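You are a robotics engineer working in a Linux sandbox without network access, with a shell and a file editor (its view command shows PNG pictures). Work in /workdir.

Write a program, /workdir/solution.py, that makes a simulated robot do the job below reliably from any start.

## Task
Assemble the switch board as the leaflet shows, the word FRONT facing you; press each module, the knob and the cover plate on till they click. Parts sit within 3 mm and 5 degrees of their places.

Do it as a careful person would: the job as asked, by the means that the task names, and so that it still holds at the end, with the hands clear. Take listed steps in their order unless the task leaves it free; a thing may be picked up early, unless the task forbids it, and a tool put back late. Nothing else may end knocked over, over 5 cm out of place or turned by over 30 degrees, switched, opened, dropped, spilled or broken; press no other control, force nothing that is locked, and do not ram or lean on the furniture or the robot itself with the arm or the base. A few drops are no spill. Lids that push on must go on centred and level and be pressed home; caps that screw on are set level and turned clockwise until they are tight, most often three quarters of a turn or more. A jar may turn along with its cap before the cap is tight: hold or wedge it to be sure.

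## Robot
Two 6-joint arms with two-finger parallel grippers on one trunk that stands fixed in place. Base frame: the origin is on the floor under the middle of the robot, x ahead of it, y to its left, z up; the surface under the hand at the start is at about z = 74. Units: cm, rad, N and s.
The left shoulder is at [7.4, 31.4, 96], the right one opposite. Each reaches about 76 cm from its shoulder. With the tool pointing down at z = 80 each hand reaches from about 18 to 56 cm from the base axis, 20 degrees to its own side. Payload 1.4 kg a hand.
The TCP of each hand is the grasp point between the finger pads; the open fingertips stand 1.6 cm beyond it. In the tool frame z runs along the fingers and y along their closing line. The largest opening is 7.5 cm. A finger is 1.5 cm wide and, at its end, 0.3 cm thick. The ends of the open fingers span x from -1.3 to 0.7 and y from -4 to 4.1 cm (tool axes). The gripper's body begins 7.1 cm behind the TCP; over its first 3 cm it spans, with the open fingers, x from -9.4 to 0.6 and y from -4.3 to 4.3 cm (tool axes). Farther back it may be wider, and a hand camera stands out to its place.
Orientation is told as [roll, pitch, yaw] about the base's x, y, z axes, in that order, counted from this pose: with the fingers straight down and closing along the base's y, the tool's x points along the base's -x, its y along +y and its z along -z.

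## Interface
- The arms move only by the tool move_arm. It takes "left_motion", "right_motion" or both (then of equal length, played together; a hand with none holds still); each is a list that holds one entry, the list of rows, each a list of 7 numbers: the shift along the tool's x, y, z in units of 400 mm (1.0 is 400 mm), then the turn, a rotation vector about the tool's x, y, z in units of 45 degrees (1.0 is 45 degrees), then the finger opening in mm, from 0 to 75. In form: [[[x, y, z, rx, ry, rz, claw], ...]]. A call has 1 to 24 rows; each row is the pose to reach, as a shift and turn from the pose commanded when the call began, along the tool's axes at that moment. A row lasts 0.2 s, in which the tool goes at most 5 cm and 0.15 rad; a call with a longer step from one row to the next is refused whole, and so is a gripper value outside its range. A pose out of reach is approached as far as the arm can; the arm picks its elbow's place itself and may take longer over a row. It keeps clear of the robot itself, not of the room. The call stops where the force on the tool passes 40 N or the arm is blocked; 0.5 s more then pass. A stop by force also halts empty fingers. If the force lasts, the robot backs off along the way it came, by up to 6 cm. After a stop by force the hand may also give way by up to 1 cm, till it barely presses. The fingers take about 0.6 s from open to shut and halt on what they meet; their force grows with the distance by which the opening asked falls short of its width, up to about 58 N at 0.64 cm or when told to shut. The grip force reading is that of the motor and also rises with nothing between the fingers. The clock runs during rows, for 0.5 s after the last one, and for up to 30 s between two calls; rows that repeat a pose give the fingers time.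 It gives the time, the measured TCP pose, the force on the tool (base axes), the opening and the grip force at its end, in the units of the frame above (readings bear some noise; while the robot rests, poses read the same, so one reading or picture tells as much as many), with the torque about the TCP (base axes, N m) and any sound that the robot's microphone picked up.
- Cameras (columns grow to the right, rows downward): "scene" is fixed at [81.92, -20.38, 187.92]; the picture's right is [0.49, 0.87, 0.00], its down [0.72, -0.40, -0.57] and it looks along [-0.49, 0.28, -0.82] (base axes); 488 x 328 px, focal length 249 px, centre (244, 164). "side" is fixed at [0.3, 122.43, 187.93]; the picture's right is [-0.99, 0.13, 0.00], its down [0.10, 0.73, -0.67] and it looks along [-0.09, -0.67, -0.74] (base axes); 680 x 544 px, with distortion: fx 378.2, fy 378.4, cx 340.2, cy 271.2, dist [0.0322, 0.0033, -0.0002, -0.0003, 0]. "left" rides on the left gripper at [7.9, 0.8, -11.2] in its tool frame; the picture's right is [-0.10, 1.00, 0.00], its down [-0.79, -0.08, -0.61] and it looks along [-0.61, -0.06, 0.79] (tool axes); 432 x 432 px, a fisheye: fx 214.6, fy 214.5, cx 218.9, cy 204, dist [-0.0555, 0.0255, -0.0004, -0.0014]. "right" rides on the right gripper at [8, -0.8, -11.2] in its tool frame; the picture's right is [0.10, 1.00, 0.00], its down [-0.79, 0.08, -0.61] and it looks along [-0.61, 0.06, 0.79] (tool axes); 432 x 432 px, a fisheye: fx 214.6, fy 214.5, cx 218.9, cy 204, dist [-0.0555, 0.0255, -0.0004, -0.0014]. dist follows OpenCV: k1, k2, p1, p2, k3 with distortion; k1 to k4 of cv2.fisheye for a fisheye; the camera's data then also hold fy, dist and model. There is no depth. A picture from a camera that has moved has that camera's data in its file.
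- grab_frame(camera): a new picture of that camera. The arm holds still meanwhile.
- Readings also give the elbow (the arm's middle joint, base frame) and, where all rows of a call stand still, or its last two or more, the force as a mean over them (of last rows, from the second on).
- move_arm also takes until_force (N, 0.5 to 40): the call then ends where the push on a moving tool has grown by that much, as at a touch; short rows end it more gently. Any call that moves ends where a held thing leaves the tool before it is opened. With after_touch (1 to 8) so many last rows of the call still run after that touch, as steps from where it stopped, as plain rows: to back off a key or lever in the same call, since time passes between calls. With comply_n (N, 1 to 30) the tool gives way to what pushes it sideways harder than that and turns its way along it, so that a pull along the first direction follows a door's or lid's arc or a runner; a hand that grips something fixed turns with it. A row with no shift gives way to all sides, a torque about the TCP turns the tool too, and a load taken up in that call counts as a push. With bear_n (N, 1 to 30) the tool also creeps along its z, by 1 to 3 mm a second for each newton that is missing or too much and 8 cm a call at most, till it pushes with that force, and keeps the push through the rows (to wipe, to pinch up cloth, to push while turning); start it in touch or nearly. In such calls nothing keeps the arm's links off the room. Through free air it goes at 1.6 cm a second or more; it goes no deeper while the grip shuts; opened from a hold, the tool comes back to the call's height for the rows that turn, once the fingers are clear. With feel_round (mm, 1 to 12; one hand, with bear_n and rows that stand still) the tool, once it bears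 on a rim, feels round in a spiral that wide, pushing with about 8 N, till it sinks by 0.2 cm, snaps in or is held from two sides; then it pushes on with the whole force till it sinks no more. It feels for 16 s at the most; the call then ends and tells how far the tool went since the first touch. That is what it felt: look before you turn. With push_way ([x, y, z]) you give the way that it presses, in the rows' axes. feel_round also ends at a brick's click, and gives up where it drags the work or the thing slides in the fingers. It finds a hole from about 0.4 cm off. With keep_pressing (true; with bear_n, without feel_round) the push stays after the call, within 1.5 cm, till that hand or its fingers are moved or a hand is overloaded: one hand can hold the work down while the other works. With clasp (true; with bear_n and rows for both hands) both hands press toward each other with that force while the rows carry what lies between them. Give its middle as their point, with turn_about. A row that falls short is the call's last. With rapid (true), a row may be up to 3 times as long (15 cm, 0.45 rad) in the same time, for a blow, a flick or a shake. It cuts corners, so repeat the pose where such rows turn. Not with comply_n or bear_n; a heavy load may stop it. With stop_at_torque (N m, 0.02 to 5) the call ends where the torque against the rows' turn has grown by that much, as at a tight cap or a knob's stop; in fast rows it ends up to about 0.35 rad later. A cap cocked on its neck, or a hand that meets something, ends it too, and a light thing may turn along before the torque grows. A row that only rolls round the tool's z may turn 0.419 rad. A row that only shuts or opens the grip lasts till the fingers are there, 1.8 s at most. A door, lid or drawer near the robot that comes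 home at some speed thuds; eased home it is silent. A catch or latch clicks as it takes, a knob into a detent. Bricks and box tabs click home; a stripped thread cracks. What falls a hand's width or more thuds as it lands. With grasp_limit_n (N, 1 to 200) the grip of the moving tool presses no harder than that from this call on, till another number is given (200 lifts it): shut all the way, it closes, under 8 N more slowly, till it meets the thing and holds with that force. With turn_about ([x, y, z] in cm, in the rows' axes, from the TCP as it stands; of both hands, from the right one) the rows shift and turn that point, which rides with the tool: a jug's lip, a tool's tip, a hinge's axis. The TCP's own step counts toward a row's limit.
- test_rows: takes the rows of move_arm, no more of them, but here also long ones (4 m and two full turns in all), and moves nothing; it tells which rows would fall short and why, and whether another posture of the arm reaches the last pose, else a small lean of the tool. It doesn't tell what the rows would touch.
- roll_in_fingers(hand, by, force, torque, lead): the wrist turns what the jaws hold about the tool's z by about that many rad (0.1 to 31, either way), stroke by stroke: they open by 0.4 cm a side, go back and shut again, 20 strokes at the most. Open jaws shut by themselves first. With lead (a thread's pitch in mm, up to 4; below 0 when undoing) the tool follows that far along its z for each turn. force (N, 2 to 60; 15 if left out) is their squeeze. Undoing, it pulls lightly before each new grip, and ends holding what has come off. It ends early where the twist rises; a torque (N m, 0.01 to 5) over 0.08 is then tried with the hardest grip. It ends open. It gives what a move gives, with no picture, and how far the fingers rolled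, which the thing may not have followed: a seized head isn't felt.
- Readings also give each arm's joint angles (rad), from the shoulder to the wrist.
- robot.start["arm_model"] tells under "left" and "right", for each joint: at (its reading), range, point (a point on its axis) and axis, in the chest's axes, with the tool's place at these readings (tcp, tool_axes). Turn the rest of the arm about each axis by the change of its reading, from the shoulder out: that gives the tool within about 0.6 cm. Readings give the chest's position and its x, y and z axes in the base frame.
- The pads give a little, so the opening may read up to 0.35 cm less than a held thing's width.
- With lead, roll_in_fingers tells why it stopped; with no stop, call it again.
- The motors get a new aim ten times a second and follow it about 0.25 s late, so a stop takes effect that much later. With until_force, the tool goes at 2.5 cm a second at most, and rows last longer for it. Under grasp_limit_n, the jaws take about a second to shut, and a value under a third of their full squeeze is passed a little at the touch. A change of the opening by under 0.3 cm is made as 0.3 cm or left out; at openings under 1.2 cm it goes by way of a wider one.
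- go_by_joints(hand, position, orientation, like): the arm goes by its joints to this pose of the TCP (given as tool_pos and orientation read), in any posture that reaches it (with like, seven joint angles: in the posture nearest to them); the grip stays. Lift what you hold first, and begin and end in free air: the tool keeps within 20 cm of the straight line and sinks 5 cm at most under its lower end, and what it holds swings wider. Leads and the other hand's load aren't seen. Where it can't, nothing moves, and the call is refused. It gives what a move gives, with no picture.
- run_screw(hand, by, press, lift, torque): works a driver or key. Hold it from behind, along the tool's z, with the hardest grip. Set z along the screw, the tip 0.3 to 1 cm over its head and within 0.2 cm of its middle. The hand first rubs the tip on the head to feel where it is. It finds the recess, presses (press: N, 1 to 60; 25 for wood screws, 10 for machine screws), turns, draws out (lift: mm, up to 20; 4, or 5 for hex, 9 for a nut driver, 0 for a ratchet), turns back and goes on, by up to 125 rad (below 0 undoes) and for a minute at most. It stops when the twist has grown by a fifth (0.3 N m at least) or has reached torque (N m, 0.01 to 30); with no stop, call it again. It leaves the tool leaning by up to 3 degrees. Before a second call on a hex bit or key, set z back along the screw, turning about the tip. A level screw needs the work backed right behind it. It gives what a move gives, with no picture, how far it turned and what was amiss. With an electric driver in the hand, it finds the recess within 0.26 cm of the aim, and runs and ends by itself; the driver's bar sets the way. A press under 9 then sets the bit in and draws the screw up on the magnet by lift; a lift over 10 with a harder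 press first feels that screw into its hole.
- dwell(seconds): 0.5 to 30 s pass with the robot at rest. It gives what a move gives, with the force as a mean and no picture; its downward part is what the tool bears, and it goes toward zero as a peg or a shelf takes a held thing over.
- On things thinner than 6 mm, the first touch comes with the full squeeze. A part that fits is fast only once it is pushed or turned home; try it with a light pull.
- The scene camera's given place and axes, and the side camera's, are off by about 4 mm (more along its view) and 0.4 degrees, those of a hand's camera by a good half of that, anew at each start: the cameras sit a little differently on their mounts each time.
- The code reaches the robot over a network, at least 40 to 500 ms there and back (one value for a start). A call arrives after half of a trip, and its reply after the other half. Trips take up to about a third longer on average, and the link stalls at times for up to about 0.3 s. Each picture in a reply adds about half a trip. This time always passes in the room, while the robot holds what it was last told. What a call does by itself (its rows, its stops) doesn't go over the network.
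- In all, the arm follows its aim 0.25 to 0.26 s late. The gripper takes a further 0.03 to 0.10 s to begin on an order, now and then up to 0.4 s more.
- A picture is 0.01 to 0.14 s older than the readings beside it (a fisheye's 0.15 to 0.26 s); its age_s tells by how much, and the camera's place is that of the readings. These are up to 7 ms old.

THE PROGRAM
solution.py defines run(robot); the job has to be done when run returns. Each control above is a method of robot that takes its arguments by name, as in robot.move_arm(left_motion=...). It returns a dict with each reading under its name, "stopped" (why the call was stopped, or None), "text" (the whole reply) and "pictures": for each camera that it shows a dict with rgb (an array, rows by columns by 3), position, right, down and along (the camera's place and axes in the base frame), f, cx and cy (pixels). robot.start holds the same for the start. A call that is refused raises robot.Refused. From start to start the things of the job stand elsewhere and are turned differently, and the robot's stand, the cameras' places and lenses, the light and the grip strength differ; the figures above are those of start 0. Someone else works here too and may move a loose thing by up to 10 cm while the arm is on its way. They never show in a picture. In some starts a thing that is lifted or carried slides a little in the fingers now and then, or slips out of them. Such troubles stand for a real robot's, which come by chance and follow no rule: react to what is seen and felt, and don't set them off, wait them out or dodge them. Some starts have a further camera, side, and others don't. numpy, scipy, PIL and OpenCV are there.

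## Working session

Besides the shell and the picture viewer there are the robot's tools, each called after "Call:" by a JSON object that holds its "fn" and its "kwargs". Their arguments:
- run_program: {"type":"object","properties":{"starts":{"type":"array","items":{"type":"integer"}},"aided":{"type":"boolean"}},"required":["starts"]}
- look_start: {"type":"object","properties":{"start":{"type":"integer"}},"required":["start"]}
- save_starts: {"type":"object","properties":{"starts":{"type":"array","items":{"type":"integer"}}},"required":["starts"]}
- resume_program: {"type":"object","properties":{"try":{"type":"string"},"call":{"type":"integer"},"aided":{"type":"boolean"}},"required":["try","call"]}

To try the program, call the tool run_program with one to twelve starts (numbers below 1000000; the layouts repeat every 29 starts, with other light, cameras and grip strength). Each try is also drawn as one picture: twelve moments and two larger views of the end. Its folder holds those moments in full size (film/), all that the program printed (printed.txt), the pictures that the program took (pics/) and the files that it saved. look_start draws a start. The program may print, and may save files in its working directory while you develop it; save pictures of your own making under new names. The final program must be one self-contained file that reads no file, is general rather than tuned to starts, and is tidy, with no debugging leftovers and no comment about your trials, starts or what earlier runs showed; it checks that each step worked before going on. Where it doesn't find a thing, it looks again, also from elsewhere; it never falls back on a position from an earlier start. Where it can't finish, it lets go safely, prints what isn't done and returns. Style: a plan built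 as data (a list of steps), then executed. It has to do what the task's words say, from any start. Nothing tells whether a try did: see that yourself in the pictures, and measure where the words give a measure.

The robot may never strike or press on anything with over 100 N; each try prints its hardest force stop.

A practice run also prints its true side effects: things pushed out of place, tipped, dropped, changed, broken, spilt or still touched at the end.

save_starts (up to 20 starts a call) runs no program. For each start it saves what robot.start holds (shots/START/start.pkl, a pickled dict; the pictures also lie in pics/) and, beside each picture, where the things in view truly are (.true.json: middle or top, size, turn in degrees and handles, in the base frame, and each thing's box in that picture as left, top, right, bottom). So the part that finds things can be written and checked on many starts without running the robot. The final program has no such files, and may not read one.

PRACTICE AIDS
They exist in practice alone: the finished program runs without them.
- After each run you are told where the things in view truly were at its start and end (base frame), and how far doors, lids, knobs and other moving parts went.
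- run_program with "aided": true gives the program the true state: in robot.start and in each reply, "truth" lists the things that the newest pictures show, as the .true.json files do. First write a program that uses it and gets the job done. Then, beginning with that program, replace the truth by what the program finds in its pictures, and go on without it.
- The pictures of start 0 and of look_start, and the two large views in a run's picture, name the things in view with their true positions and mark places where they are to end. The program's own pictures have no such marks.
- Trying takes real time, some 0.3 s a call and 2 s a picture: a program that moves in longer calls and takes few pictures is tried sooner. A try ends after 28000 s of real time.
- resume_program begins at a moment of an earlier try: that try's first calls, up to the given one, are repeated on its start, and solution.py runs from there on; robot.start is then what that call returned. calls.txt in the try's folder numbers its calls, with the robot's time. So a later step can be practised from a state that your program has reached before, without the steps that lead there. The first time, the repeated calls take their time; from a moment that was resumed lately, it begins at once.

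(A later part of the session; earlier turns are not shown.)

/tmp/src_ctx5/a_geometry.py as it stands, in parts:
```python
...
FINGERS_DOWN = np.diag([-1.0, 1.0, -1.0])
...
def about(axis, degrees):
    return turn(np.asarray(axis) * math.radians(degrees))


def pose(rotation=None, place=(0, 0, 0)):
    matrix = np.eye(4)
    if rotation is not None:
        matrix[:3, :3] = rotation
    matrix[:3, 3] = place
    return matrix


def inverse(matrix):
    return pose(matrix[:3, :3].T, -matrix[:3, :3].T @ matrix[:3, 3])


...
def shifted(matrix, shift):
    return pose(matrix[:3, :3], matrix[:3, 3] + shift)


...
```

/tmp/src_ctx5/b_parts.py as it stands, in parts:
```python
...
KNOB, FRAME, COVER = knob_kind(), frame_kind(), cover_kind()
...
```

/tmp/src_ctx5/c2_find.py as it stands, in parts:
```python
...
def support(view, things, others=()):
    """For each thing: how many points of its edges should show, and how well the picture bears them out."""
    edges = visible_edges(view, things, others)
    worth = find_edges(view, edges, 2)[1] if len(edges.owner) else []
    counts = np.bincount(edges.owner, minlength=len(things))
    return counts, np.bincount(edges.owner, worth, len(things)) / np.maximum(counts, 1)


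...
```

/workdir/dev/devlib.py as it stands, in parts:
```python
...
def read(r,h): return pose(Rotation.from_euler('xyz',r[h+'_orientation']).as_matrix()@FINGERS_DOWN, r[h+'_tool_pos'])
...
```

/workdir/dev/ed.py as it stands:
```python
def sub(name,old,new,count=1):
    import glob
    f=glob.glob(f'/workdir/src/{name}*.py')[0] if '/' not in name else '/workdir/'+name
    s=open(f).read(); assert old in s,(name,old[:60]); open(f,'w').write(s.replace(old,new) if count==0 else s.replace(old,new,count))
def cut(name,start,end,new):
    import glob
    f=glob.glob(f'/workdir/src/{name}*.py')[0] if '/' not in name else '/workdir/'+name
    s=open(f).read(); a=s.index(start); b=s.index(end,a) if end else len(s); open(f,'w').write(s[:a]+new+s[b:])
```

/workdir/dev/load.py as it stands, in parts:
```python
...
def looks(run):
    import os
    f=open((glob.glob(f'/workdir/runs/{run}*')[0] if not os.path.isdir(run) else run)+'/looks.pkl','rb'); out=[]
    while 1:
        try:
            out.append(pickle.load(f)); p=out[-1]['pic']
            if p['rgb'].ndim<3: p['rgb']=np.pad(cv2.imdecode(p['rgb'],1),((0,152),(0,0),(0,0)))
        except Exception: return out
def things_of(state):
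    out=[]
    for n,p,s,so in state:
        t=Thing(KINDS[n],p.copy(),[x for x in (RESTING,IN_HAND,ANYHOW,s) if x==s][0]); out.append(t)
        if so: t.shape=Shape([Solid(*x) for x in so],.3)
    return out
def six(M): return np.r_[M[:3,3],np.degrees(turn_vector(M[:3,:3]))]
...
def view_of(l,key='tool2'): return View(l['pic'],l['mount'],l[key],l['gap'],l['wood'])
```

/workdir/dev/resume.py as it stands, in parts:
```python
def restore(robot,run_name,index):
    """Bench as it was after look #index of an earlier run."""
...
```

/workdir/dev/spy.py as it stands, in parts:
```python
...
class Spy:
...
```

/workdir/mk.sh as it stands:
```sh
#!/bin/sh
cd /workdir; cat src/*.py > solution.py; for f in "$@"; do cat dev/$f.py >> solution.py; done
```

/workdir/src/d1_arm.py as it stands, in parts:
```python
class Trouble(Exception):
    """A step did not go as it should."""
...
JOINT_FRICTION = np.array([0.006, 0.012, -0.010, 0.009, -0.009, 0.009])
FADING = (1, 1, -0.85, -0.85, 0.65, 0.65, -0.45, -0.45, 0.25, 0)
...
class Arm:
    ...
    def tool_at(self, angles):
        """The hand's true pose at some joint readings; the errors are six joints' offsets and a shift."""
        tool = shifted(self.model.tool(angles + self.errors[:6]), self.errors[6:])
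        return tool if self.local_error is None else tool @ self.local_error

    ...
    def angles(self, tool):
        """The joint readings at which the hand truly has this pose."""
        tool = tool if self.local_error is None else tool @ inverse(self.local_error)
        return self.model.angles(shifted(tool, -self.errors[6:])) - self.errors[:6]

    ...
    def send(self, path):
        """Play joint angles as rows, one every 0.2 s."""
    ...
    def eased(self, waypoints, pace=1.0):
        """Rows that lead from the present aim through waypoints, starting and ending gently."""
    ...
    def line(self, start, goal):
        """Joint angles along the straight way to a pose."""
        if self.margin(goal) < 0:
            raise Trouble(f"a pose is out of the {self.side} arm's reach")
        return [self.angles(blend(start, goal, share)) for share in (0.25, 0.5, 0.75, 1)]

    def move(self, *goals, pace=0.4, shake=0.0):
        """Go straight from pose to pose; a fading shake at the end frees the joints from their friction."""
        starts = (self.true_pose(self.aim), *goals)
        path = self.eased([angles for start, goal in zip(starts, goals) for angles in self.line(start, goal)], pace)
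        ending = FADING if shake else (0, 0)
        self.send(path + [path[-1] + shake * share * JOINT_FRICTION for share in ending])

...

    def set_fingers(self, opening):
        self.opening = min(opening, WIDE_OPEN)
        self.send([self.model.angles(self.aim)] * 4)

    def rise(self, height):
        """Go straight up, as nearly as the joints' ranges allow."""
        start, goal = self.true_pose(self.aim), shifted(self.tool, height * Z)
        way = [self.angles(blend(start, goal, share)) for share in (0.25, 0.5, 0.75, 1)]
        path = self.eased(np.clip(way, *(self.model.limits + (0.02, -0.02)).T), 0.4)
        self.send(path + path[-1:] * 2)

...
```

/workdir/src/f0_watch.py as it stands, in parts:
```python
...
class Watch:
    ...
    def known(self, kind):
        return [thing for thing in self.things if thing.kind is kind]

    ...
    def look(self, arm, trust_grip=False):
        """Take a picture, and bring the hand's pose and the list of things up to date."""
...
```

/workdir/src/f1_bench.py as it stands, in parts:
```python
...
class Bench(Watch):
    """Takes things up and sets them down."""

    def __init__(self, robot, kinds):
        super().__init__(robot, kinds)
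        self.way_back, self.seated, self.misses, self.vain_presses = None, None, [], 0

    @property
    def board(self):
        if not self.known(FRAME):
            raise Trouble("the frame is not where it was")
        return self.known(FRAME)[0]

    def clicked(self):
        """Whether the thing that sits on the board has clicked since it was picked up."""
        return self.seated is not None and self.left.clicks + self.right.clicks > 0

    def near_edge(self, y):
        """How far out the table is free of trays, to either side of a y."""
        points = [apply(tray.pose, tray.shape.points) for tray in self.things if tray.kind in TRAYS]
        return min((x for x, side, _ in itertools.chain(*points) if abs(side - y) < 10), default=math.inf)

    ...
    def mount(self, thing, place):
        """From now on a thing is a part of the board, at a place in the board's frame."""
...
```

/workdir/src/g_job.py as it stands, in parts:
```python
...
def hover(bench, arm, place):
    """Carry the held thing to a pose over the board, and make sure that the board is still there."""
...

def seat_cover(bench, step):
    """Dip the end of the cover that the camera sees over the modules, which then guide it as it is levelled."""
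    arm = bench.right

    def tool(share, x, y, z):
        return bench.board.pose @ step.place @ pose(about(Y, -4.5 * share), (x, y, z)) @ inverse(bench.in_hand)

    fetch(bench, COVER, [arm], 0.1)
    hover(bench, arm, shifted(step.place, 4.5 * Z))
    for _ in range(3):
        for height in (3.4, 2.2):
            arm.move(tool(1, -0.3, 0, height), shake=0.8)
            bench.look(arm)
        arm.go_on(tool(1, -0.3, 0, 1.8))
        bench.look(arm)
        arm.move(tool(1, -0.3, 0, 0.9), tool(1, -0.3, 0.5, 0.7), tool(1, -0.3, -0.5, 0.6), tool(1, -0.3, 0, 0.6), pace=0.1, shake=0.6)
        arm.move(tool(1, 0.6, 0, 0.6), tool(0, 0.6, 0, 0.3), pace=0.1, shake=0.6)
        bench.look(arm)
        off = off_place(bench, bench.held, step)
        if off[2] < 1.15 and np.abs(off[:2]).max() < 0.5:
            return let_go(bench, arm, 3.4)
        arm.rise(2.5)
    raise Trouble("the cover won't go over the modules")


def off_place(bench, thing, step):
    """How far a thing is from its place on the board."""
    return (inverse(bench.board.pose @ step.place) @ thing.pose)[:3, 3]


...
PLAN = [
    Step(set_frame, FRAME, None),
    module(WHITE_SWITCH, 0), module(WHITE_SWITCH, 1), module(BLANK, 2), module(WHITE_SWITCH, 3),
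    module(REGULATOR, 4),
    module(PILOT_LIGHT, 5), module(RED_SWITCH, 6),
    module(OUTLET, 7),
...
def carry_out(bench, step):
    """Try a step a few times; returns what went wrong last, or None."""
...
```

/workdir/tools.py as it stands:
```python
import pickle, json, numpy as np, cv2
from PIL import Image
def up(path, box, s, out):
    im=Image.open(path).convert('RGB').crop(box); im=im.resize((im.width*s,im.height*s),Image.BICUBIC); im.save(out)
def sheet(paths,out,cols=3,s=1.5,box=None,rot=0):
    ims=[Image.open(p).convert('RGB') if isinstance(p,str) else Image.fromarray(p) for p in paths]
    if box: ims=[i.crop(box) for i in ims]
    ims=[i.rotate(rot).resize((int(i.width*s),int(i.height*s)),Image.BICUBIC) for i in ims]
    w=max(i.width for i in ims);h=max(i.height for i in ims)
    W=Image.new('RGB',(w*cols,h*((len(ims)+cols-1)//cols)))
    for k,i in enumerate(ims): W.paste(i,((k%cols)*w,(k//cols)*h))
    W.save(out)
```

View /workdir/runs/025_start118/film.png

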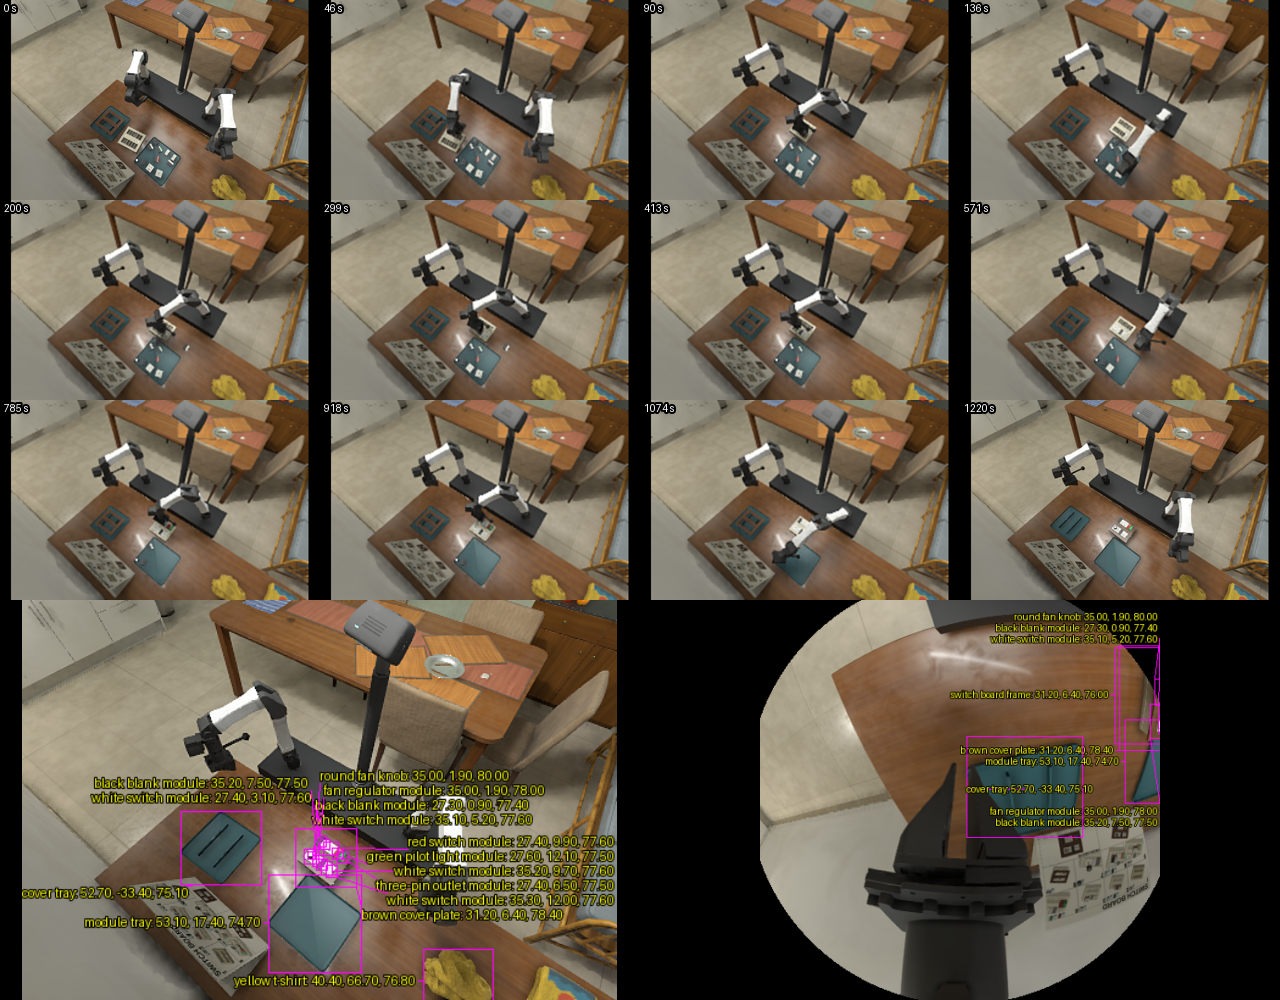

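```bash
cd /workdir && cat dev/show.py | head -30; ls pics v | head -60; grep -A14 'pick? cover' runs/025_start122/log.txt | cut -c1-150; grep -A14 'pick? cover' runs/025_start138/log.txt | cut -c1-150;  grep -A5 'pick? cover' runs/025_start1{18,46}/log.txt | cut -c1-150
```

```text
exec(open('dev/load.py').read())
Ls=looks(sys.argv[1]); ims=[]; idx=list(map(int,sys.argv[2].split(','))); s=float(sys.argv[3]) if len(sys.argv)>3 else 1.2
box=(0,0,432,270) if s<2 else (80,20,352,250)
for i in idx:
    l=Ls[i]; v=View(l['pic'],l['mount'],l['tool2'],l['gap'],l['wood']); im=draw(v,things_of(l['after']) if len(sys.argv)<5 else [],s,box,False).copy()
    cv2.putText(im,f"{i} t={l['clock']:.0f}",(5,20),0,.6,(255,255,0),2); ims.append(im)
sheet(ims,'v/a.png',min(len(ims),int(1600/ims[0].shape[1])),1)
pics:

v:
a.png
b.png
c.png
col0.pkl
col1.pkl
d.png
labelled.pkl
p1.txt
p2.txt
1242 pick? cover [ 53.3 -37.5  76.6] up [-0. -0.  1.] right tilt 0 w 2.88 open 5.1 merit 6.3 last #196 call 599
1269     True 2.93 [ 0.01 -0.05 -0.09 -0.76 -0.11 -0.03]
1302    off#204 [0.33 0.14 0.84 0.12 1.23 0.09]
1310    off#204 [0.43 0.04 0.83 0.02 1.28 0.04]
1326    call 635 stopped in row 4 (right hand): the arm was blocked (hand on something outside); the commanded pose is now the measured one ['stopped 
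1326 TROUBLE the right arm was stopped short
1328 press 0 7 [ 0.24  0.16 -0.76 -0.05  0.63 -0.02]
1330 TROUBLE the cover did not click
1330 RECOVER #206 call 638
1410    off#209 [-0.   -0.17  0.04  2.82  0.16 -0.25]
1422    call 669 None ['heard: snap'] [-1.4, 0.6, 25.1]
1425 press 1 4 [0.2  0.05 0.12 0.06 0.34 0.04]
1427 MOUNT cover [-0.   -0.17  0.04  2.82  0.16 -0.25] board [ 30.66   5.97 -90.43] #210 call 671
1435 END cpu 70
1129 pick? cover [ 53.  -37.2  76.6] up [-0.  0.  1.] right tilt 0 w 2.88 open 5.1 merit 6.2 last #209 call 632
1152     True 2.93 [ 0.06 -0.02 -0.02 -0.86  0.11  0.18]
1182    off#217 [ 0.51 -0.46  1.    0.47  0.27 -0.22]
1208    off#221 [ 0.63 -0.54  1.14  0.5   1.51 -0.43]
1233    off#225 [ 0.57 -0.53  1.12  0.31  1.31 -0.54]
1235 TROUBLE the cover won't go over the modules
1235 RECOVER #226 call 680
1250 pick? cover [ 53.1 -36.6  76.6] up [-0.  0.  1.] right tilt 0 w 2.88 open 5.1 merit 6.1 last #228 call 688
1260     True 2.93 [-0.08  0.02 -0.24 -0.23 -0.39 -0.13]
1290    off#236 [ 0.64 -0.3   1.01  0.35  0.49 -0.22]
1316    off#240 [-0.01  0.    0.74  0.94  1.35  0.28]
1322    off#240 [0.05 0.14 0.75 1.11 1.23 0.33]
1329    call 728 None ['heard: snap'] [1.5, 2.4, 17.0]
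1331 press 1 2 [ 0.02  0.13  0.13 -0.25  0.07  0.07]
1333 MOUNT cover [0.05 0.14 0.75 1.11 1.23 0.33] board [ 31.46   6.24 -91.28] #241 call 730
1341 END cpu 117
runs/025_start118/log.txt:1134 pick? cover [ 53.1 -34.1  76.6] up [-0. -0.  1.] right tilt -0 w 2.88 open 5.1 merit 6.3 last #212 call 643
runs/025_start118/log.txt-1158     True 2.92 [-0.08 -0.06 -0.26 -0.27  1.24  0.73]
runs/025_start118/log.txt-1192    off#221 [ 0.07 -0.11  0.94  1.11  0.65 -0.25]
runs/025_start118/log.txt-1199    off#221 [ 0.11 -0.01  0.91  1.22  0.75 -0.32]
runs/025_start118/log.txt-1207    call 677 None ['heard: snap'] [-1.0, -1.4, 21.3]
runs/025_start118/log.txt-1210 press 1 3 [ 0.27  0.23  0.17 -0.48  0.18  0.25]
--
runs/025_start146/log.txt:1121 pick? cover [ 53.1 -29.5  76.6] up [ 0. -0.  1.] right tilt -0 w 2.88 open 5.1 merit 6.3 last #187 call 577
runs/025_start146/log.txt-1150     True 2.93 [ 0.05 -0.04 -0.15 -0.83 -0.04  0.29]
runs/025_start146/log.txt-1183    off#196 [-0.07  0.07  0.87  0.35  0.46 -0.41]
runs/025_start146/log.txt-1190    off#196 [ 0.04  0.05  0.91  0.48  0.35 -0.5 ]
runs/025_start146/log.txt-1201    call 613 None ['heard: snap'] [-0.8, -0.1, 25.3]
runs/025_start146/log.txt-1204 press 1 4 [ 0.46  0.14  0.23 -0.28  1.05  0.32]
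```

```bash
cd /workdir && cat > dev/cov.py <<'EOF'
exec(open('dev/load.py').read())
np.set_printoptions(suppress=True,precision=2,linewidth=200)
Ls=looks(sys.argv[1]); a,b=map(int,sys.argv[2].split(','))
for i in range(a,min(b+1,len(Ls))):
    l=Ls[i]; T={t.kind:t for t in things_of(l['after'])}; Tb={t.kind:t for t in things_of(l['before'])}
    if COVER not in T or FRAME not in T: continue
    P=T[FRAME].pose@PLAN[-1].place; Pb=Tb[FRAME].pose@PLAN[-1].place; v=view_of(l)
    print(i,'%.0f'%l['clock'],'cover',six(inverse(P)@T[COVER].pose),'board',six(T[FRAME].pose)[[0,1,2,5]],'tool',six(inverse(P)@l['tool2']@pose(FINGERS_DOWN)),'pred',six(inverse(Pb)@l['tool']@pose(FINGERS_DOWN))[:3],'sup',support(v,[T[COVER],T[FRAME]])[1])
EOF
python dev/cov.py 025_start138 213,226; python dev/show.py 025_start138 215,216,217,240 2.6
```

```text
213 1158 cover [ 0.06 -0.15  3.36 -0.06  0.08 -0.07] board [ 31.32   6.14  74.06 -90.76] tool [ 0.   -0.09  5.68 -0.75 -0.37  0.17] pred [-0.03  0.06  6.12] sup [0.41 0.5 ]
214 1163 cover [-0.41  0.2   2.94 -0.39 -4.38  0.18] board [ 31.43   6.14  74.06 -91.07] tool [-0.64  0.19  5.24 -0.49 -4.65  0.42] pred [-0.58  0.19  5.22] sup [0.36 0.44]
215 1167 cover [-0.33 -0.1   2.08  0.39 -4.13  0.  ] board [ 31.51   6.15  74.06 -91.09] tool [-0.56 -0.08  4.39 -0.07 -4.47  0.24] pred [-0.51 -0.03  4.45] sup [0.38 0.53]
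216 1168 cover [-0.4  -0.17  1.47  0.38 -4.15 -0.05] board [ 31.43   6.17  74.06 -91.01] tool [-0.63 -0.11  3.78 -0.45 -4.5   0.21] pred [-0.59  0.12  3.78] sup [0.37 0.51]
217 1182 cover [ 0.51 -0.46  1.    0.47  0.27 -0.22] board [ 31.28   6.2   74.06 -90.78] tool [ 0.43 -0.41  3.32 -0.85 -1.05  0.01] pred [ 0.52 -0.08  3.39] sup [0.4  0.68]
218 1188 cover [-0.41  0.3   2.91 -0.3  -3.81  0.45] board [ 31.48   6.16  74.06 -91.1 ] tool [-0.65  0.3   5.2  -0.96 -5.01  0.64] pred [-0.68  0.24  5.14] sup [0.36 0.46]
219 1192 cover [-0.41 -0.14  1.83 -0.04 -3.96 -0.23] board [ 31.4    6.16  74.06 -90.94] tool [-0.66 -0.12  4.13 -0.9  -5.22 -0.03] pred [-0.64  0.08  4.12] sup [0.38 0.55]
220 1194 cover [-0.46 -0.16  1.59  0.41 -3.94 -0.02] board [ 31.41   6.17  74.06 -90.96] tool [-0.72 -0.09  3.9  -0.97 -5.26  0.19] pred [-0.66  0.02  3.92] sup [0.36 0.51]
221 1208 cover [ 0.63 -0.54  1.14  0.5   1.51 -0.43] board [ 31.31   6.19  74.06 -90.74] tool [ 0.55 -0.46  3.44 -1.55 -1.94 -0.17] pred [ 0.63 -0.15  3.44] sup [0.43 0.72]
222 1214 cover [-0.51  0.33  2.99 -0.46 -3.93  0.41] board [ 31.5    6.15  74.06 -91.14] tool [-0.8   0.36  5.27 -1.81 -7.32  0.59] pred [-0.8   0.3   5.25] sup [0.38 0.47]
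223 1218 cover [-0.35 -0.12  1.83  0.1  -4.12 -0.02] board [ 31.47   6.13  74.06 -91.05] tool [-0.66 -0.08  4.12 -1.42 -7.54  0.18] pred [-0.62  0.08  4.15] sup [0.38 0.57]
224 1220 cover [-0.38 -0.12  1.75  0.13 -4.16 -0.05] board [ 31.45   6.15  74.06 -91.03] tool [-0.69 -0.07  4.03 -1.48 -7.59  0.17] pred [-0.62  0.1   4.04] sup [0.39 0.57]
225 1233 cover [ 0.57 -0.53  1.12  0.31  1.31 -0.54] board [ 31.33   6.21  74.06 -90.74] tool [ 0.44 -0.44  3.42 -2.06 -3.79 -0.25] pred [ 0.55 -0.13  3.47] sup [0.41 0.7 ]
226 1243 cover [-42.53 -22.35   1.43   0.95  -0.04   2.41] board [ 31.33   6.21  74.06 -90.74] tool [-42.73 -22.29   3.66  -1.91  -5.39   2.55] pred [-42.72 -22.08   3.58] sup [0.17 0.  ]
```

View /workdir/v/a.png

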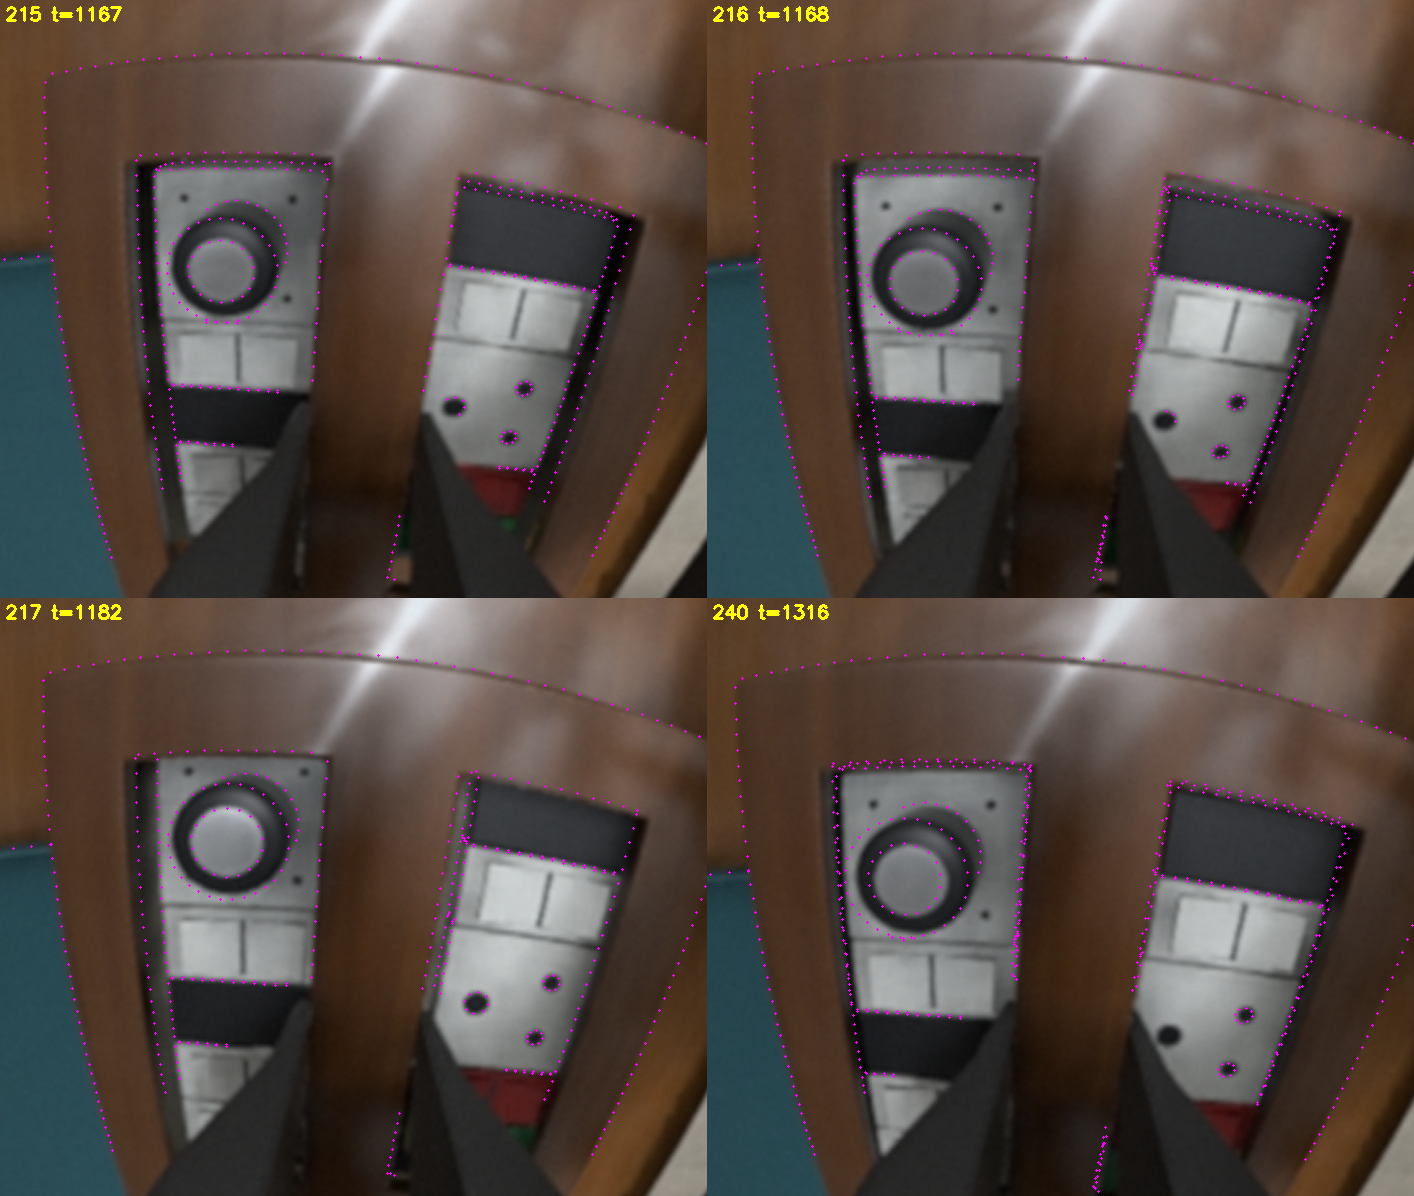

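```bash
cd /workdir && cat > /tmp/e6.py <<'EOF'
exec(open('/workdir/dev/ed.py').read())
cut('g','def seat_cover(','def off_place','''def seat_cover(bench, step):
    """Dip one corner of the cover past the modules, lead it against them, and level it lengthwise, then across."""
    arm, corner = bench.right, np.array([-7.0, -6.3, 0])

    def leaning(lengthwise, across, *shift):
        rotation = about(Y, -5 * lengthwise) @ about(X, 6 * across)
        return step.place @ pose(rotation, corner + shift - rotation @ corner)

    def tool(*where):
        return bench.board.pose @ leaning(*where) @ inverse(bench.in_hand)

    fetch(bench, COVER, [arm], 0.1)
    hover(bench, arm, shifted(step.place, 4.5 * Z))
    for _ in range(3):
        for height in (2.8, 1.5):
            arm.move(tool(1, 1, -0.3, -0.4, height), shake=0.8)
            bench.look(arm)
        arm.move(tool(1, 1, -0.3, -0.4, 0.4), pace=0.1, shake=0.5)
        arm.move(tool(1, 1, 0.5, -0.4, 0.4), tool(0, 1, 0.5, -0.4, 0.35), pace=0.1, shake=0.5)
        arm.move(tool(0, 1, 0.1, 0.6, 0.35), tool(0, 0, 0.1, 0.5, 0.3), pace=0.1, shake=0.6)
        bench.look(arm)
        off = off_place(bench, bench.held, step)
        if off[2] < 1.15 and np.abs(off[:2]).max() < 0.45:
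            return let_go(bench, arm, 3.4)
        arm.rise(2.5)
    raise Trouble("the cover won't go over the modules")


''')
EOF
python /tmp/e6.py; cat > dev/x1.py <<'EOF'

RUN,LOOK=open('/workdir/dev/which').read().split()
def run(robot):
    robot=Spy(robot); B=restore(robot,RUN,int(LOOK))
    for t in B.known(KNOB): B.mount(t,PLAN[-2].place)
    for arm in (B.left,B.right): arm.aim_is_sure=False
    step=PLAN[-1]
    # practise the seat several times without letting go
    global let_go
    real=let_go; n=[0]
    def fake(bench,arm,opening):
        n[0]+=1
        if n[0]>=5: return real(bench,arm,opening)
        arm.rise(4); raise Again
    let_go=fake
    global fetch
    f=fetch
    def fetch(b,*a):
        if not b.held: f(b,*a)
    while 1:
        try: print(carry_out(B,step)); break
        except Again: pass
class Again(Exception): pass
EOF
echo "025_start138 208" > dev/which; ./mk.sh spy resume x1; sed -n '628,634p' runs/025_start138/calls.txt | cut -c1-100
```

```text
628 1123.2 s move_arm
629 1124.6 s move_arm
630 1127.0 s move_arm
631 1129.0 s move_arm
632 1129.0 s grab_frame
633 1134.7 s move_arm
634 1136.3 s move_arm
```

Call:
{"fn": "resume_program", "kwargs": {"try": "025_start138", "call": 632}}

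```text
start 138: the program ran to its end; ended at 1812 s after 279 calls; force stops 0; side effects: none; picture: runs/026_start138/film.png
truly, at the start (base frame, cm): switch board frame middle [53.5, -10.2, 76.0], turned 164.0 degrees; white switch module middle [52.8, 19.8, 76.1], turned -90.0 degrees; white switch module middle [40.2, 32.4, 75.1], turned -84.0 degrees; black blank module middle [44.5, 5.7, 75.4], turned 93.0 degrees; white switch module middle [52.8, 7.8, 76.1], turned -90.0 degrees; fan regulator module middle [61.0, 24.8, 76.5], turned -90.0 degrees; green pilot light module middle [61.7, 11.4, 75.4], turned -89.0 degrees; red switch module middle [49.6, 12.1, 75.5], turned 96.0 degrees; three-pin outlet module middle [61.0, 16.3, 76.0], turned -90.0 degrees; white switch module middle [45.3, 16.3, 75.5], turned -60.0 degrees; black blank module middle [49.7, 27.8, 75.4], turned 77.0 degrees; round fan knob middle [61.0, 7.8, 75.2], turned -90.0 degrees; brown cover plate middle [53.3, -36.6, 76.6], turned -88.0 degrees; yellow t-shirt middle [40.4, 66.7, 76.8], its own corners (two of the hem, then the upper outer ends) [[38.1, 61.6, 74.1], [32.6, 71.8, 74.2], [32.2, 71.1, 74.2], [45.1, 64.3, 74.1]], the middle of its top edge [46.2, 71.5, 74.5], 19% lying open; cover tray middle [53.3, -36.6, 75.1], turned -88.0 degrees; module tray middle [52.8, 16.8, 74.7], turned -90.0 degrees
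truly, at the end (base frame, cm): switch board frame middle [31.3, 5.5, 76.0], turned -89.0 degrees; white switch module middle [35.0, 11.2, 77.6], turned -89.0 degrees; white switch module middle [27.4, 2.1, 77.5], turned 91.0 degrees; black blank module middle [35.1, 6.7, 77.5], turned 91.0 degrees; white switch module middle [35.1, 4.5, 77.6], turned -89.0 degrees; fan regulator module middle [35.2, 1.1, 78.0], turned 91.0 degrees; green pilot light module middle [27.3, 11.1, 77.4], turned 91.0 degrees; red switch module middle [27.4, 8.9, 77.6], turned 91.0 degrees; three-pin outlet module middle [27.4, 5.5, 77.5], turned -89.0 degrees; white switch module middle [35.1, 9.0, 77.6], turned 91.0 degrees; black blank module middle [27.5, -0.1, 77.4], turned 91.0 degrees; round fan knob middle [35.2, 1.1, 80.0], turned -126.0 degrees; brown cover plate middle [31.9, 6.3, 79.5], turned -89.0 degrees; module tray middle [52.8, 16.8, 74.7], turned -90.0 degrees; yellow t-shirt middle [40.4, 66.7, 76.8], its own corners (two of the hem, then the upper outer ends) [[38.1, 61.6, 74.1], [32.6, 71.8, 74.2], [32.2, 71.1, 74.2], [45.1, 64.3, 74.1]], the middle of its top edge [46.2, 71.5, 74.5], 19% lying open
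the cover did not click
```

```bash
cd /workdir && cut -c1-130 runs/026_start138/log.txt | head -50; python dev/cov.py 026_start138 4,24
```

```text
   0 pick? cover [ 53.  -37.2  76.6] up [-0.  0.  1.] right tilt 0 w 2.88 open 5.1 merit 6.2 last #0 call 0
1154     True 2.93 [ 0.01  0.01 -0.23 -0.48  0.36  0.01]
1190    off#7 [-0.   -0.31  1.11 -0.86  0.21 -0.7 ]
1226    off#11 [-0.03 -0.25  1.15 -0.91 -0.04 -0.4 ]
1261    off#15 [ 0.17 -0.17  1.06 -0.43 -0.13 -0.33]
1296    off#19 [ 0.07 -0.18  1.09 -0.71 -0.2  -0.08]
1331    off#23 [ 0.06 -0.23  1.1  -0.73 -0.09 -0.19]
1337    off#23 [ 0.1  -0.11  1.11 -0.65 -0.18 -0.23]
1351    call 90 stopped in row 4 (right hand): the arm was blocked (hand on something outside); the commanded pose is now the meas
1351 TROUBLE the right arm was stopped short
1352 press 0 7 [ 0.33  0.22 -1.11 -0.42  0.64  0.01]
1354 TROUBLE the cover did not click
1354 RECOVER #25 call 93
1428    off#28 [ 0.09 -0.62  1.05  1.64  0.26  1.07]
1442    call 127 stopped in row 4 (right hand): the arm was blocked (hand on something outside); the commanded pose is now the mea
1442 TROUBLE the right arm was stopped short
1444 press 0 7 [ 0.13  0.16 -1.14 -0.42  0.31 -0.08]
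1446 TROUBLE the cover did not click
1446 RECOVER #30 call 130
1520    off#33 [ 0.09 -0.67  1.07  1.82  0.17  0.02]
1534    call 164 stopped in row 4 (right hand): the arm was blocked (hand on something outside); the commanded pose is now the mea
1534 TROUBLE the right arm was stopped short
1535 press 0 7 [ 0.22  0.15 -1.13 -0.6   0.4   0.1 ]
1537 TROUBLE the cover did not click
1537 RECOVER #35 call 167
1610    off#38 [ 0.13 -0.65  1.05  0.43  0.02 -0.21]
1624    call 201 stopped in row 4 (right hand): the arm was blocked (hand on something outside); the commanded pose is now the mea
1624 TROUBLE the right arm was stopped short
1626 press 0 7 [ 0.24  0.12 -1.13 -0.24  0.58  0.15]
1628 TROUBLE the cover did not click
1628 RECOVER #40 call 204
1701    off#43 [ 0.16 -0.67  1.01  0.71 -0.03 -0.16]
1715    call 238 stopped in row 4 (right hand): the arm was blocked (hand on something outside); the commanded pose is now the mea
1715 TROUBLE the right arm was stopped short
1717 press 0 7 [ 0.12  0.13 -1.11 -0.25  0.55 -0.06]
1719 TROUBLE the cover did not click
1719 RECOVER #45 call 241
1792    off#48 [ 0.33 -0.67  0.99  0.81  0.14  0.24]
1806    call 275 stopped in row 4 (right hand): the arm was blocked (hand on something outside); the commanded pose is now the mea
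1806 TROUBLE the right arm was stopped short
1807 press 0 7 [ 0.13  0.15 -1.07 -0.15  0.27 -0.14]
1809 TROUBLE the cover did not click
1809 RECOVER #50 call 278
4 1159 cover [ 0.04 -0.12  3.43  0.37 -0.05 -0.16] board [ 31.34   6.14  74.06 -90.83] tool [-0.07 -0.08  5.55 -0.36 -0.67 -0.02] pred [-0.14  0.06  6.02] sup [0.42 0.54]
5 1165 cover [-0.56 -0.43  3.82  5.91 -4.92  0.67] board [ 31.3    6.22  74.01 -90.95] tool [-0.85 -0.63  5.86  5.18 -5.18  0.68] pred [-0.78 -0.46  5.82] sup [0.41 0.55]
6 1169 cover [-0.54 -0.5   2.26  6.34 -4.58  0.38] board [ 31.33   6.19  74.01 -91.02] tool [-0.83 -0.65  4.32  5.22 -5.02  0.42] pred [-0.87 -0.59  4.39] sup [0.42 0.53]
7 1190 cover [-0.   -0.31  1.11 -0.86  0.21 -0.7 ] board [ 31.22   6.28  74.01 -90.71] tool [-0.13 -0.2   3.23 -1.79 -0.77 -0.37] pred [-0.01  0.07  3.24] sup [0.37 0.51]
8 1194 cover [-0.1   0.11  3.75  0.23  0.19 -0.04] board [ 31.34   6.24  74.02 -90.62] tool [-0.22  0.18  5.87 -0.83 -0.69  0.15] pred [-0.27  0.18  6.22] sup [0.41 0.53]
9 1200 cover [-0.61 -0.5   3.75  5.57 -4.93  0.6 ] board [ 31.29   6.32  74.01 -90.81] tool [-0.92 -0.68  5.8   4.84 -5.48  0.63] pred [-0.79 -0.46  5.75] sup [0.44 0.5 ]
10 1203 cover [-0.54 -0.5   2.23  6.5  -4.57  0.35] board [ 31.32   6.25  74.01 -90.89] tool [-0.84 -0.66  4.29  5.35 -5.27  0.38] pred [-0.92 -0.53  4.36] sup [0.43 0.52]
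11 1226 cover [-0.03 -0.25  1.15 -0.91 -0.04 -0.4 ] board [ 31.21   6.35  74.01 -90.55] tool [-0.17 -0.15  3.25 -1.84 -1.02 -0.16] pred [-0.    0.15  3.23] sup [0.38 0.49]
12 1230 cover [-0.17 -0.    3.7  -0.12  0.35 -0.05] board [ 31.3    6.34  74.01 -90.72] tool [-0.3   0.07  5.83 -0.93 -0.63  0.14] pred [-0.32  0.12  6.09] sup [0.42 0.47]
13 1236 cover [-0.46 -0.48  3.7   5.78 -4.88  0.46] board [ 31.27   6.36  74.01 -90.78] tool [-0.77 -0.68  5.74  5.13 -5.58  0.48] pred [-0.72 -0.49  5.73] sup [0.42 0.55]
14 1239 cover [-0.47 -0.5   2.2   6.43 -4.67  0.35] board [ 31.3    6.32  74.01 -90.81] tool [-0.78 -0.65  4.26  5.28 -5.47  0.37] pred [-0.78 -0.57  4.34] sup [0.41 0.53]
15 1261 cover [ 0.17 -0.17  1.06 -0.43 -0.13 -0.33] board [ 31.19   6.37  74.01 -90.58] tool [ 0.02 -0.07  3.19 -1.53 -1.54 -0.08] pred [0.11 0.21 3.18] sup [0.37 0.51]
16 1265 cover [-0.1   0.09  3.79  0.34  0.38 -0.12] board [ 31.32   6.3   74.02 -90.51] tool [-0.23  0.17  5.91 -0.89 -1.03  0.05] pred [-0.28  0.14  6.13] sup [0.42 0.53]
17 1271 cover [-0.64 -0.45  3.76  5.74 -4.72  0.61] board [ 31.26   6.36  74.01 -90.76] tool [-0.96 -0.64  5.8   4.83 -5.88  0.61] pred [-0.87 -0.46  5.75] sup [0.43 0.53]
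18 1275 cover [-0.5  -0.56  2.27  6.5  -4.39  0.08] board [ 31.24   6.35  74.01 -90.58] tool [-0.81 -0.71  4.34  5.15 -5.71  0.08] pred [-0.78 -0.54  4.39] sup [0.42 0.51]
19 1296 cover [ 0.07 -0.18  1.09 -0.71 -0.2  -0.08] board [ 31.15   6.4   74.01 -90.57] tool [-0.09 -0.08  3.21 -1.84 -1.97  0.17] pred [0.01 0.16 3.29] sup [0.37 0.49]
20 1300 cover [-0.03  0.03  4.12  0.28  0.2   0.04] board [ 31.26   6.34  74.01 -90.54] tool [-0.17  0.09  6.19 -1.08 -1.36  0.15] pred [-0.22  0.06  6.39] sup [0.43 0.57]
21 1306 cover [-0.48 -0.43  3.75  5.54 -4.62  0.4 ] board [ 31.26   6.37  74.01 -90.66] tool [-0.8  -0.62  5.8   4.69 -6.19  0.42] pred [-0.73 -0.47  5.75] sup [0.46 0.54]
22 1309 cover [-0.47 -0.56  2.49  6.26 -4.45  0.4 ] board [ 31.19   6.37  74.   -90.67] tool [-0.79 -0.71  4.55  4.94 -6.07  0.4 ] pred [-0.73 -0.52  4.56] sup [0.45 0.52]
23 1331 cover [ 0.06 -0.23  1.1  -0.73 -0.09 -0.19] board [ 31.08   6.44  74.   -90.48] tool [-0.1  -0.13  3.21 -1.95 -2.17  0.07] pred [0.02 0.13 3.27] sup [0.38 0.52]
24 1354 cover [ 0.2  -0.01  1.07 -2.61  0.44 -0.12] board [ 31.21   6.35  74.   -90.55] tool [-0.01  0.15  6.1   0.63  0.34  0.15] pred [-0.11  0.14  6.1 ] sup [0.37 0.61]
```

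```bash
cd /workdir && cat > /tmp/e7.py <<'EOF'
exec(open('/workdir/dev/ed.py').read())
cut('d1','    def move(self','    def set_fingers','''    def move(self, *goals, pace=0.4, shake=0.0, trail=0.0):
        """Go straight from pose to pose, aiming off by a trail; a fading shake frees the joints from their friction."""
        starts = (self.tool_at(self.model.angles(self.aim) - trail), *goals)
        path = self.eased(np.vstack([self.line(start, goal) for start, goal in zip(starts, goals)]) + trail, pace)
        ending = FADING if shake else (0, 0)
        self.send(path + [path[-1] + shake * share * JOINT_FRICTION for share in ending])

    def go_on(self, *goals, pace=0.3):
        self.move(*goals, pace=pace, trail=self.trail)

''')
sub('d1','''    @property
    def mount(self):''','''    @property
    def trail(self):
        """How far the joints stay behind their aim."""
        return self.model.angles(self.aim) - self.model.angles(self.reading)

    @property
    def mount(self):''')
cut('g','''        for height in (2.8, 1.5):''','''        bench.look(arm)
        off = off''','''        for height in (3.0, 2.0, 1.5):
            arm.move(tool(1, 1, -0.3, -0.4, height), shake=0.8, trail=arm.trail * (height < 3))
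            bench.look(arm)
        sag = arm.trail
        for where in ((1, 1, -0.3, -0.4, 0.7), (1, 1, 0.7, -0.4, 0.7), (0, 1, 0.6, -0.4, 0.7), (0, 1, 0.2, 0.8, 0.7),
                      (0, 0, 0.2, 0.6, 0.8), (0, 0, 0.2, 0.4, 0.4)):
            arm.move(tool(*where), pace=0.15, shake=0.7, trail=sag)
            bench.look(arm)
''')
EOF
python /tmp/e7.py; ./mk.sh spy resume x1; sed -i 's/n\[0\]>=5/n[0]>=3/' dev/x1.py; sed -i 's/^    step=PLAN\[-1\]/    step=PLAN[-1]; global ATTEMPTS; ATTEMPTS=1/' dev/x1.py; ./mk.sh spy resume x1
```

```text
(no output)
```

Call:
{"fn": "resume_program", "kwargs": {"try": "025_start138", "call": 632}}

```text
start 138: the program ran to its end; ended at 1166 s after 18 calls; force stops 0; side effects: none; picture: runs/027_start138/film.png
truly, at the start (base frame, cm): switch board frame middle [53.5, -10.2, 76.0], turned 164.0 degrees; white switch module middle [52.8, 19.8, 76.1], turned -90.0 degrees; white switch module middle [40.2, 32.4, 75.1], turned -84.0 degrees; black blank module middle [44.5, 5.7, 75.4], turned 93.0 degrees; white switch module middle [52.8, 7.8, 76.1], turned -90.0 degrees; fan regulator module middle [61.0, 24.8, 76.5], turned -90.0 degrees; green pilot light module middle [61.7, 11.4, 75.4], turned -89.0 degrees; red switch module middle [49.6, 12.1, 75.5], turned 96.0 degrees; three-pin outlet module middle [61.0, 16.3, 76.0], turned -90.0 degrees; white switch module middle [45.3, 16.3, 75.5], turned -60.0 degrees; black blank module middle [49.7, 27.8, 75.4], turned 77.0 degrees; round fan knob middle [61.0, 7.8, 75.2], turned -90.0 degrees; brown cover plate middle [53.3, -36.6, 76.6], turned -88.0 degrees; yellow t-shirt middle [40.4, 66.7, 76.8], its own corners (two of the hem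, then the upper outer ends) [[38.1, 61.6, 74.1], [32.6, 71.8, 74.2], [32.2, 71.1, 74.2], [45.1, 64.3, 74.1]], the middle of its top edge [46.2, 71.5, 74.5], 19% lying open; cover tray middle [53.3, -36.6, 75.1], turned -88.0 degrees; module tray middle [52.8, 16.8, 74.7], turned -90.0 degrees
truly, at the end (base frame, cm): switch board frame middle [31.5, 6.5, 76.0], turned -90.0 degrees; white switch module middle [35.4, 12.1, 77.6], turned -90.0 degrees; white switch module middle [27.6, 3.1, 77.6], turned 90.0 degrees; black blank module middle [35.3, 7.6, 77.5], turned 90.0 degrees; white switch module middle [35.3, 5.3, 77.6], turned -90.0 degrees; fan regulator module middle [35.3, 1.9, 78.0], turned 90.0 degrees; green pilot light module middle [27.7, 12.1, 77.4], turned 90.0 degrees; red switch module middle [27.7, 9.9, 77.6], turned 89.0 degrees; three-pin outlet module middle [27.7, 6.5, 77.5], turned -90.0 degrees; white switch module middle [35.4, 9.8, 77.6], turned 90.0 degrees; black blank module middle [27.6, 0.9, 77.5], turned 90.0 degrees; round fan knob middle [35.3, 1.9, 80.0], turned -127.0 degrees; brown cover plate middle [31.9, 6.2, 79.5], turned -90.0 degrees; module tray middle [52.8, 16.8, 74.7], turned -90.0 degrees; yellow t-shirt middle [40.4, 66.7, 76.8], its own corners (two of the hem, then the upper outer ends) [[38.1, 61.6, 74.1], [32.6, 71.8, 74.2], [32.2, 71.1, 74.2], [45.1, 64.3, 74.1]], the middle of its top edge [46.2, 71.5, 74.5], 19% lying open
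the right arm was stopped short
```

```bash
cd /workdir && cut -c1-130 runs/027_start138/log.txt | head -20; python dev/cov.py 027_start138 4,27 | sed 's/sup.*//' | tr -s ' '
```

```text
   0 pick? cover [ 53.  -37.2  76.6] up [-0.  0.  1.] right tilt 0 w 2.88 open 5.1 merit 6.2 last #0 call 0
1154     True 2.93 [-0.02  0.    0.04 -0.6   0.38  0.04]
1163    call 17 stopped in row 8 (right hand): the held thing left the tool; the commanded pose is now the measured one ['stopped 
1163 TROUBLE the right arm was stopped short
1163 RECOVER #5 call 17
1166 TROUBLE the cover slipped out of the fingers
4 1159 cover [ 0.03 -0.15 3.74 0.81 -0.09 0.12] board [ 31.32 6.15 74.06 -90.79] tool [-0.13 -0.12 5.78 -0.47 -0.84 0.18] pred [-0.17 0.01 6.25] 
```

```bash
cd /workdir && grep -l "left the tool" runs/*/log.txt; grep -B3 -h "left the tool" runs/0[0-2][0-9]*/log.txt | cut -c1-160 | tail -20; ls runs | wc -l; grep -h "left the tool" runs/027*/log.txt | cut -c1-420; grep -c "    True" runs/*/log.txt | awk -F: '{s+=$2} END {print s}'
```

```text
runs/027_start138/log.txt
   0 pick? cover [ 53.  -37.2  76.6] up [-0.  0.  1.] right tilt 0 w 2.88 open 5.1 merit 6.2 last #0 call 0
1154     True 2.93 [-0.02  0.    0.04 -0.6   0.38  0.04]
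1163    call 17 stopped in row 8 (right hand): the held thing left the tool; the commanded pose is now the measured one ['stopped in row 8 (right hand): the hel
45
1163    call 17 stopped in row 8 (right hand): the held thing left the tool; the commanded pose is now the measured one ['stopped in row 8 (right hand): the held thing left the tool; the commanded pose is now the measured one'] [-0.3, 0.0, 0.2]
322
```

```bash
cd /workdir && ls runs/027_start138/pics | tail -8; tail -8 runs/027_start138/calls.txt; python dev/show.py 027_start138 2,3,4 1.2
```

```text
697_right.json
697_right.png
699_right.json
699_right.png
702_right.json
702_right.png
704_right.json
704_right.png
643 1149.6 s grab_frame
644 1151.3 s move_arm
645 1153.6 s move_arm
646 1153.7 s grab_frame
647 1159.0 s move_arm
648 1159.1 s grab_frame
649 1163.3 s move_arm
650 1165.5 s move_arm
```

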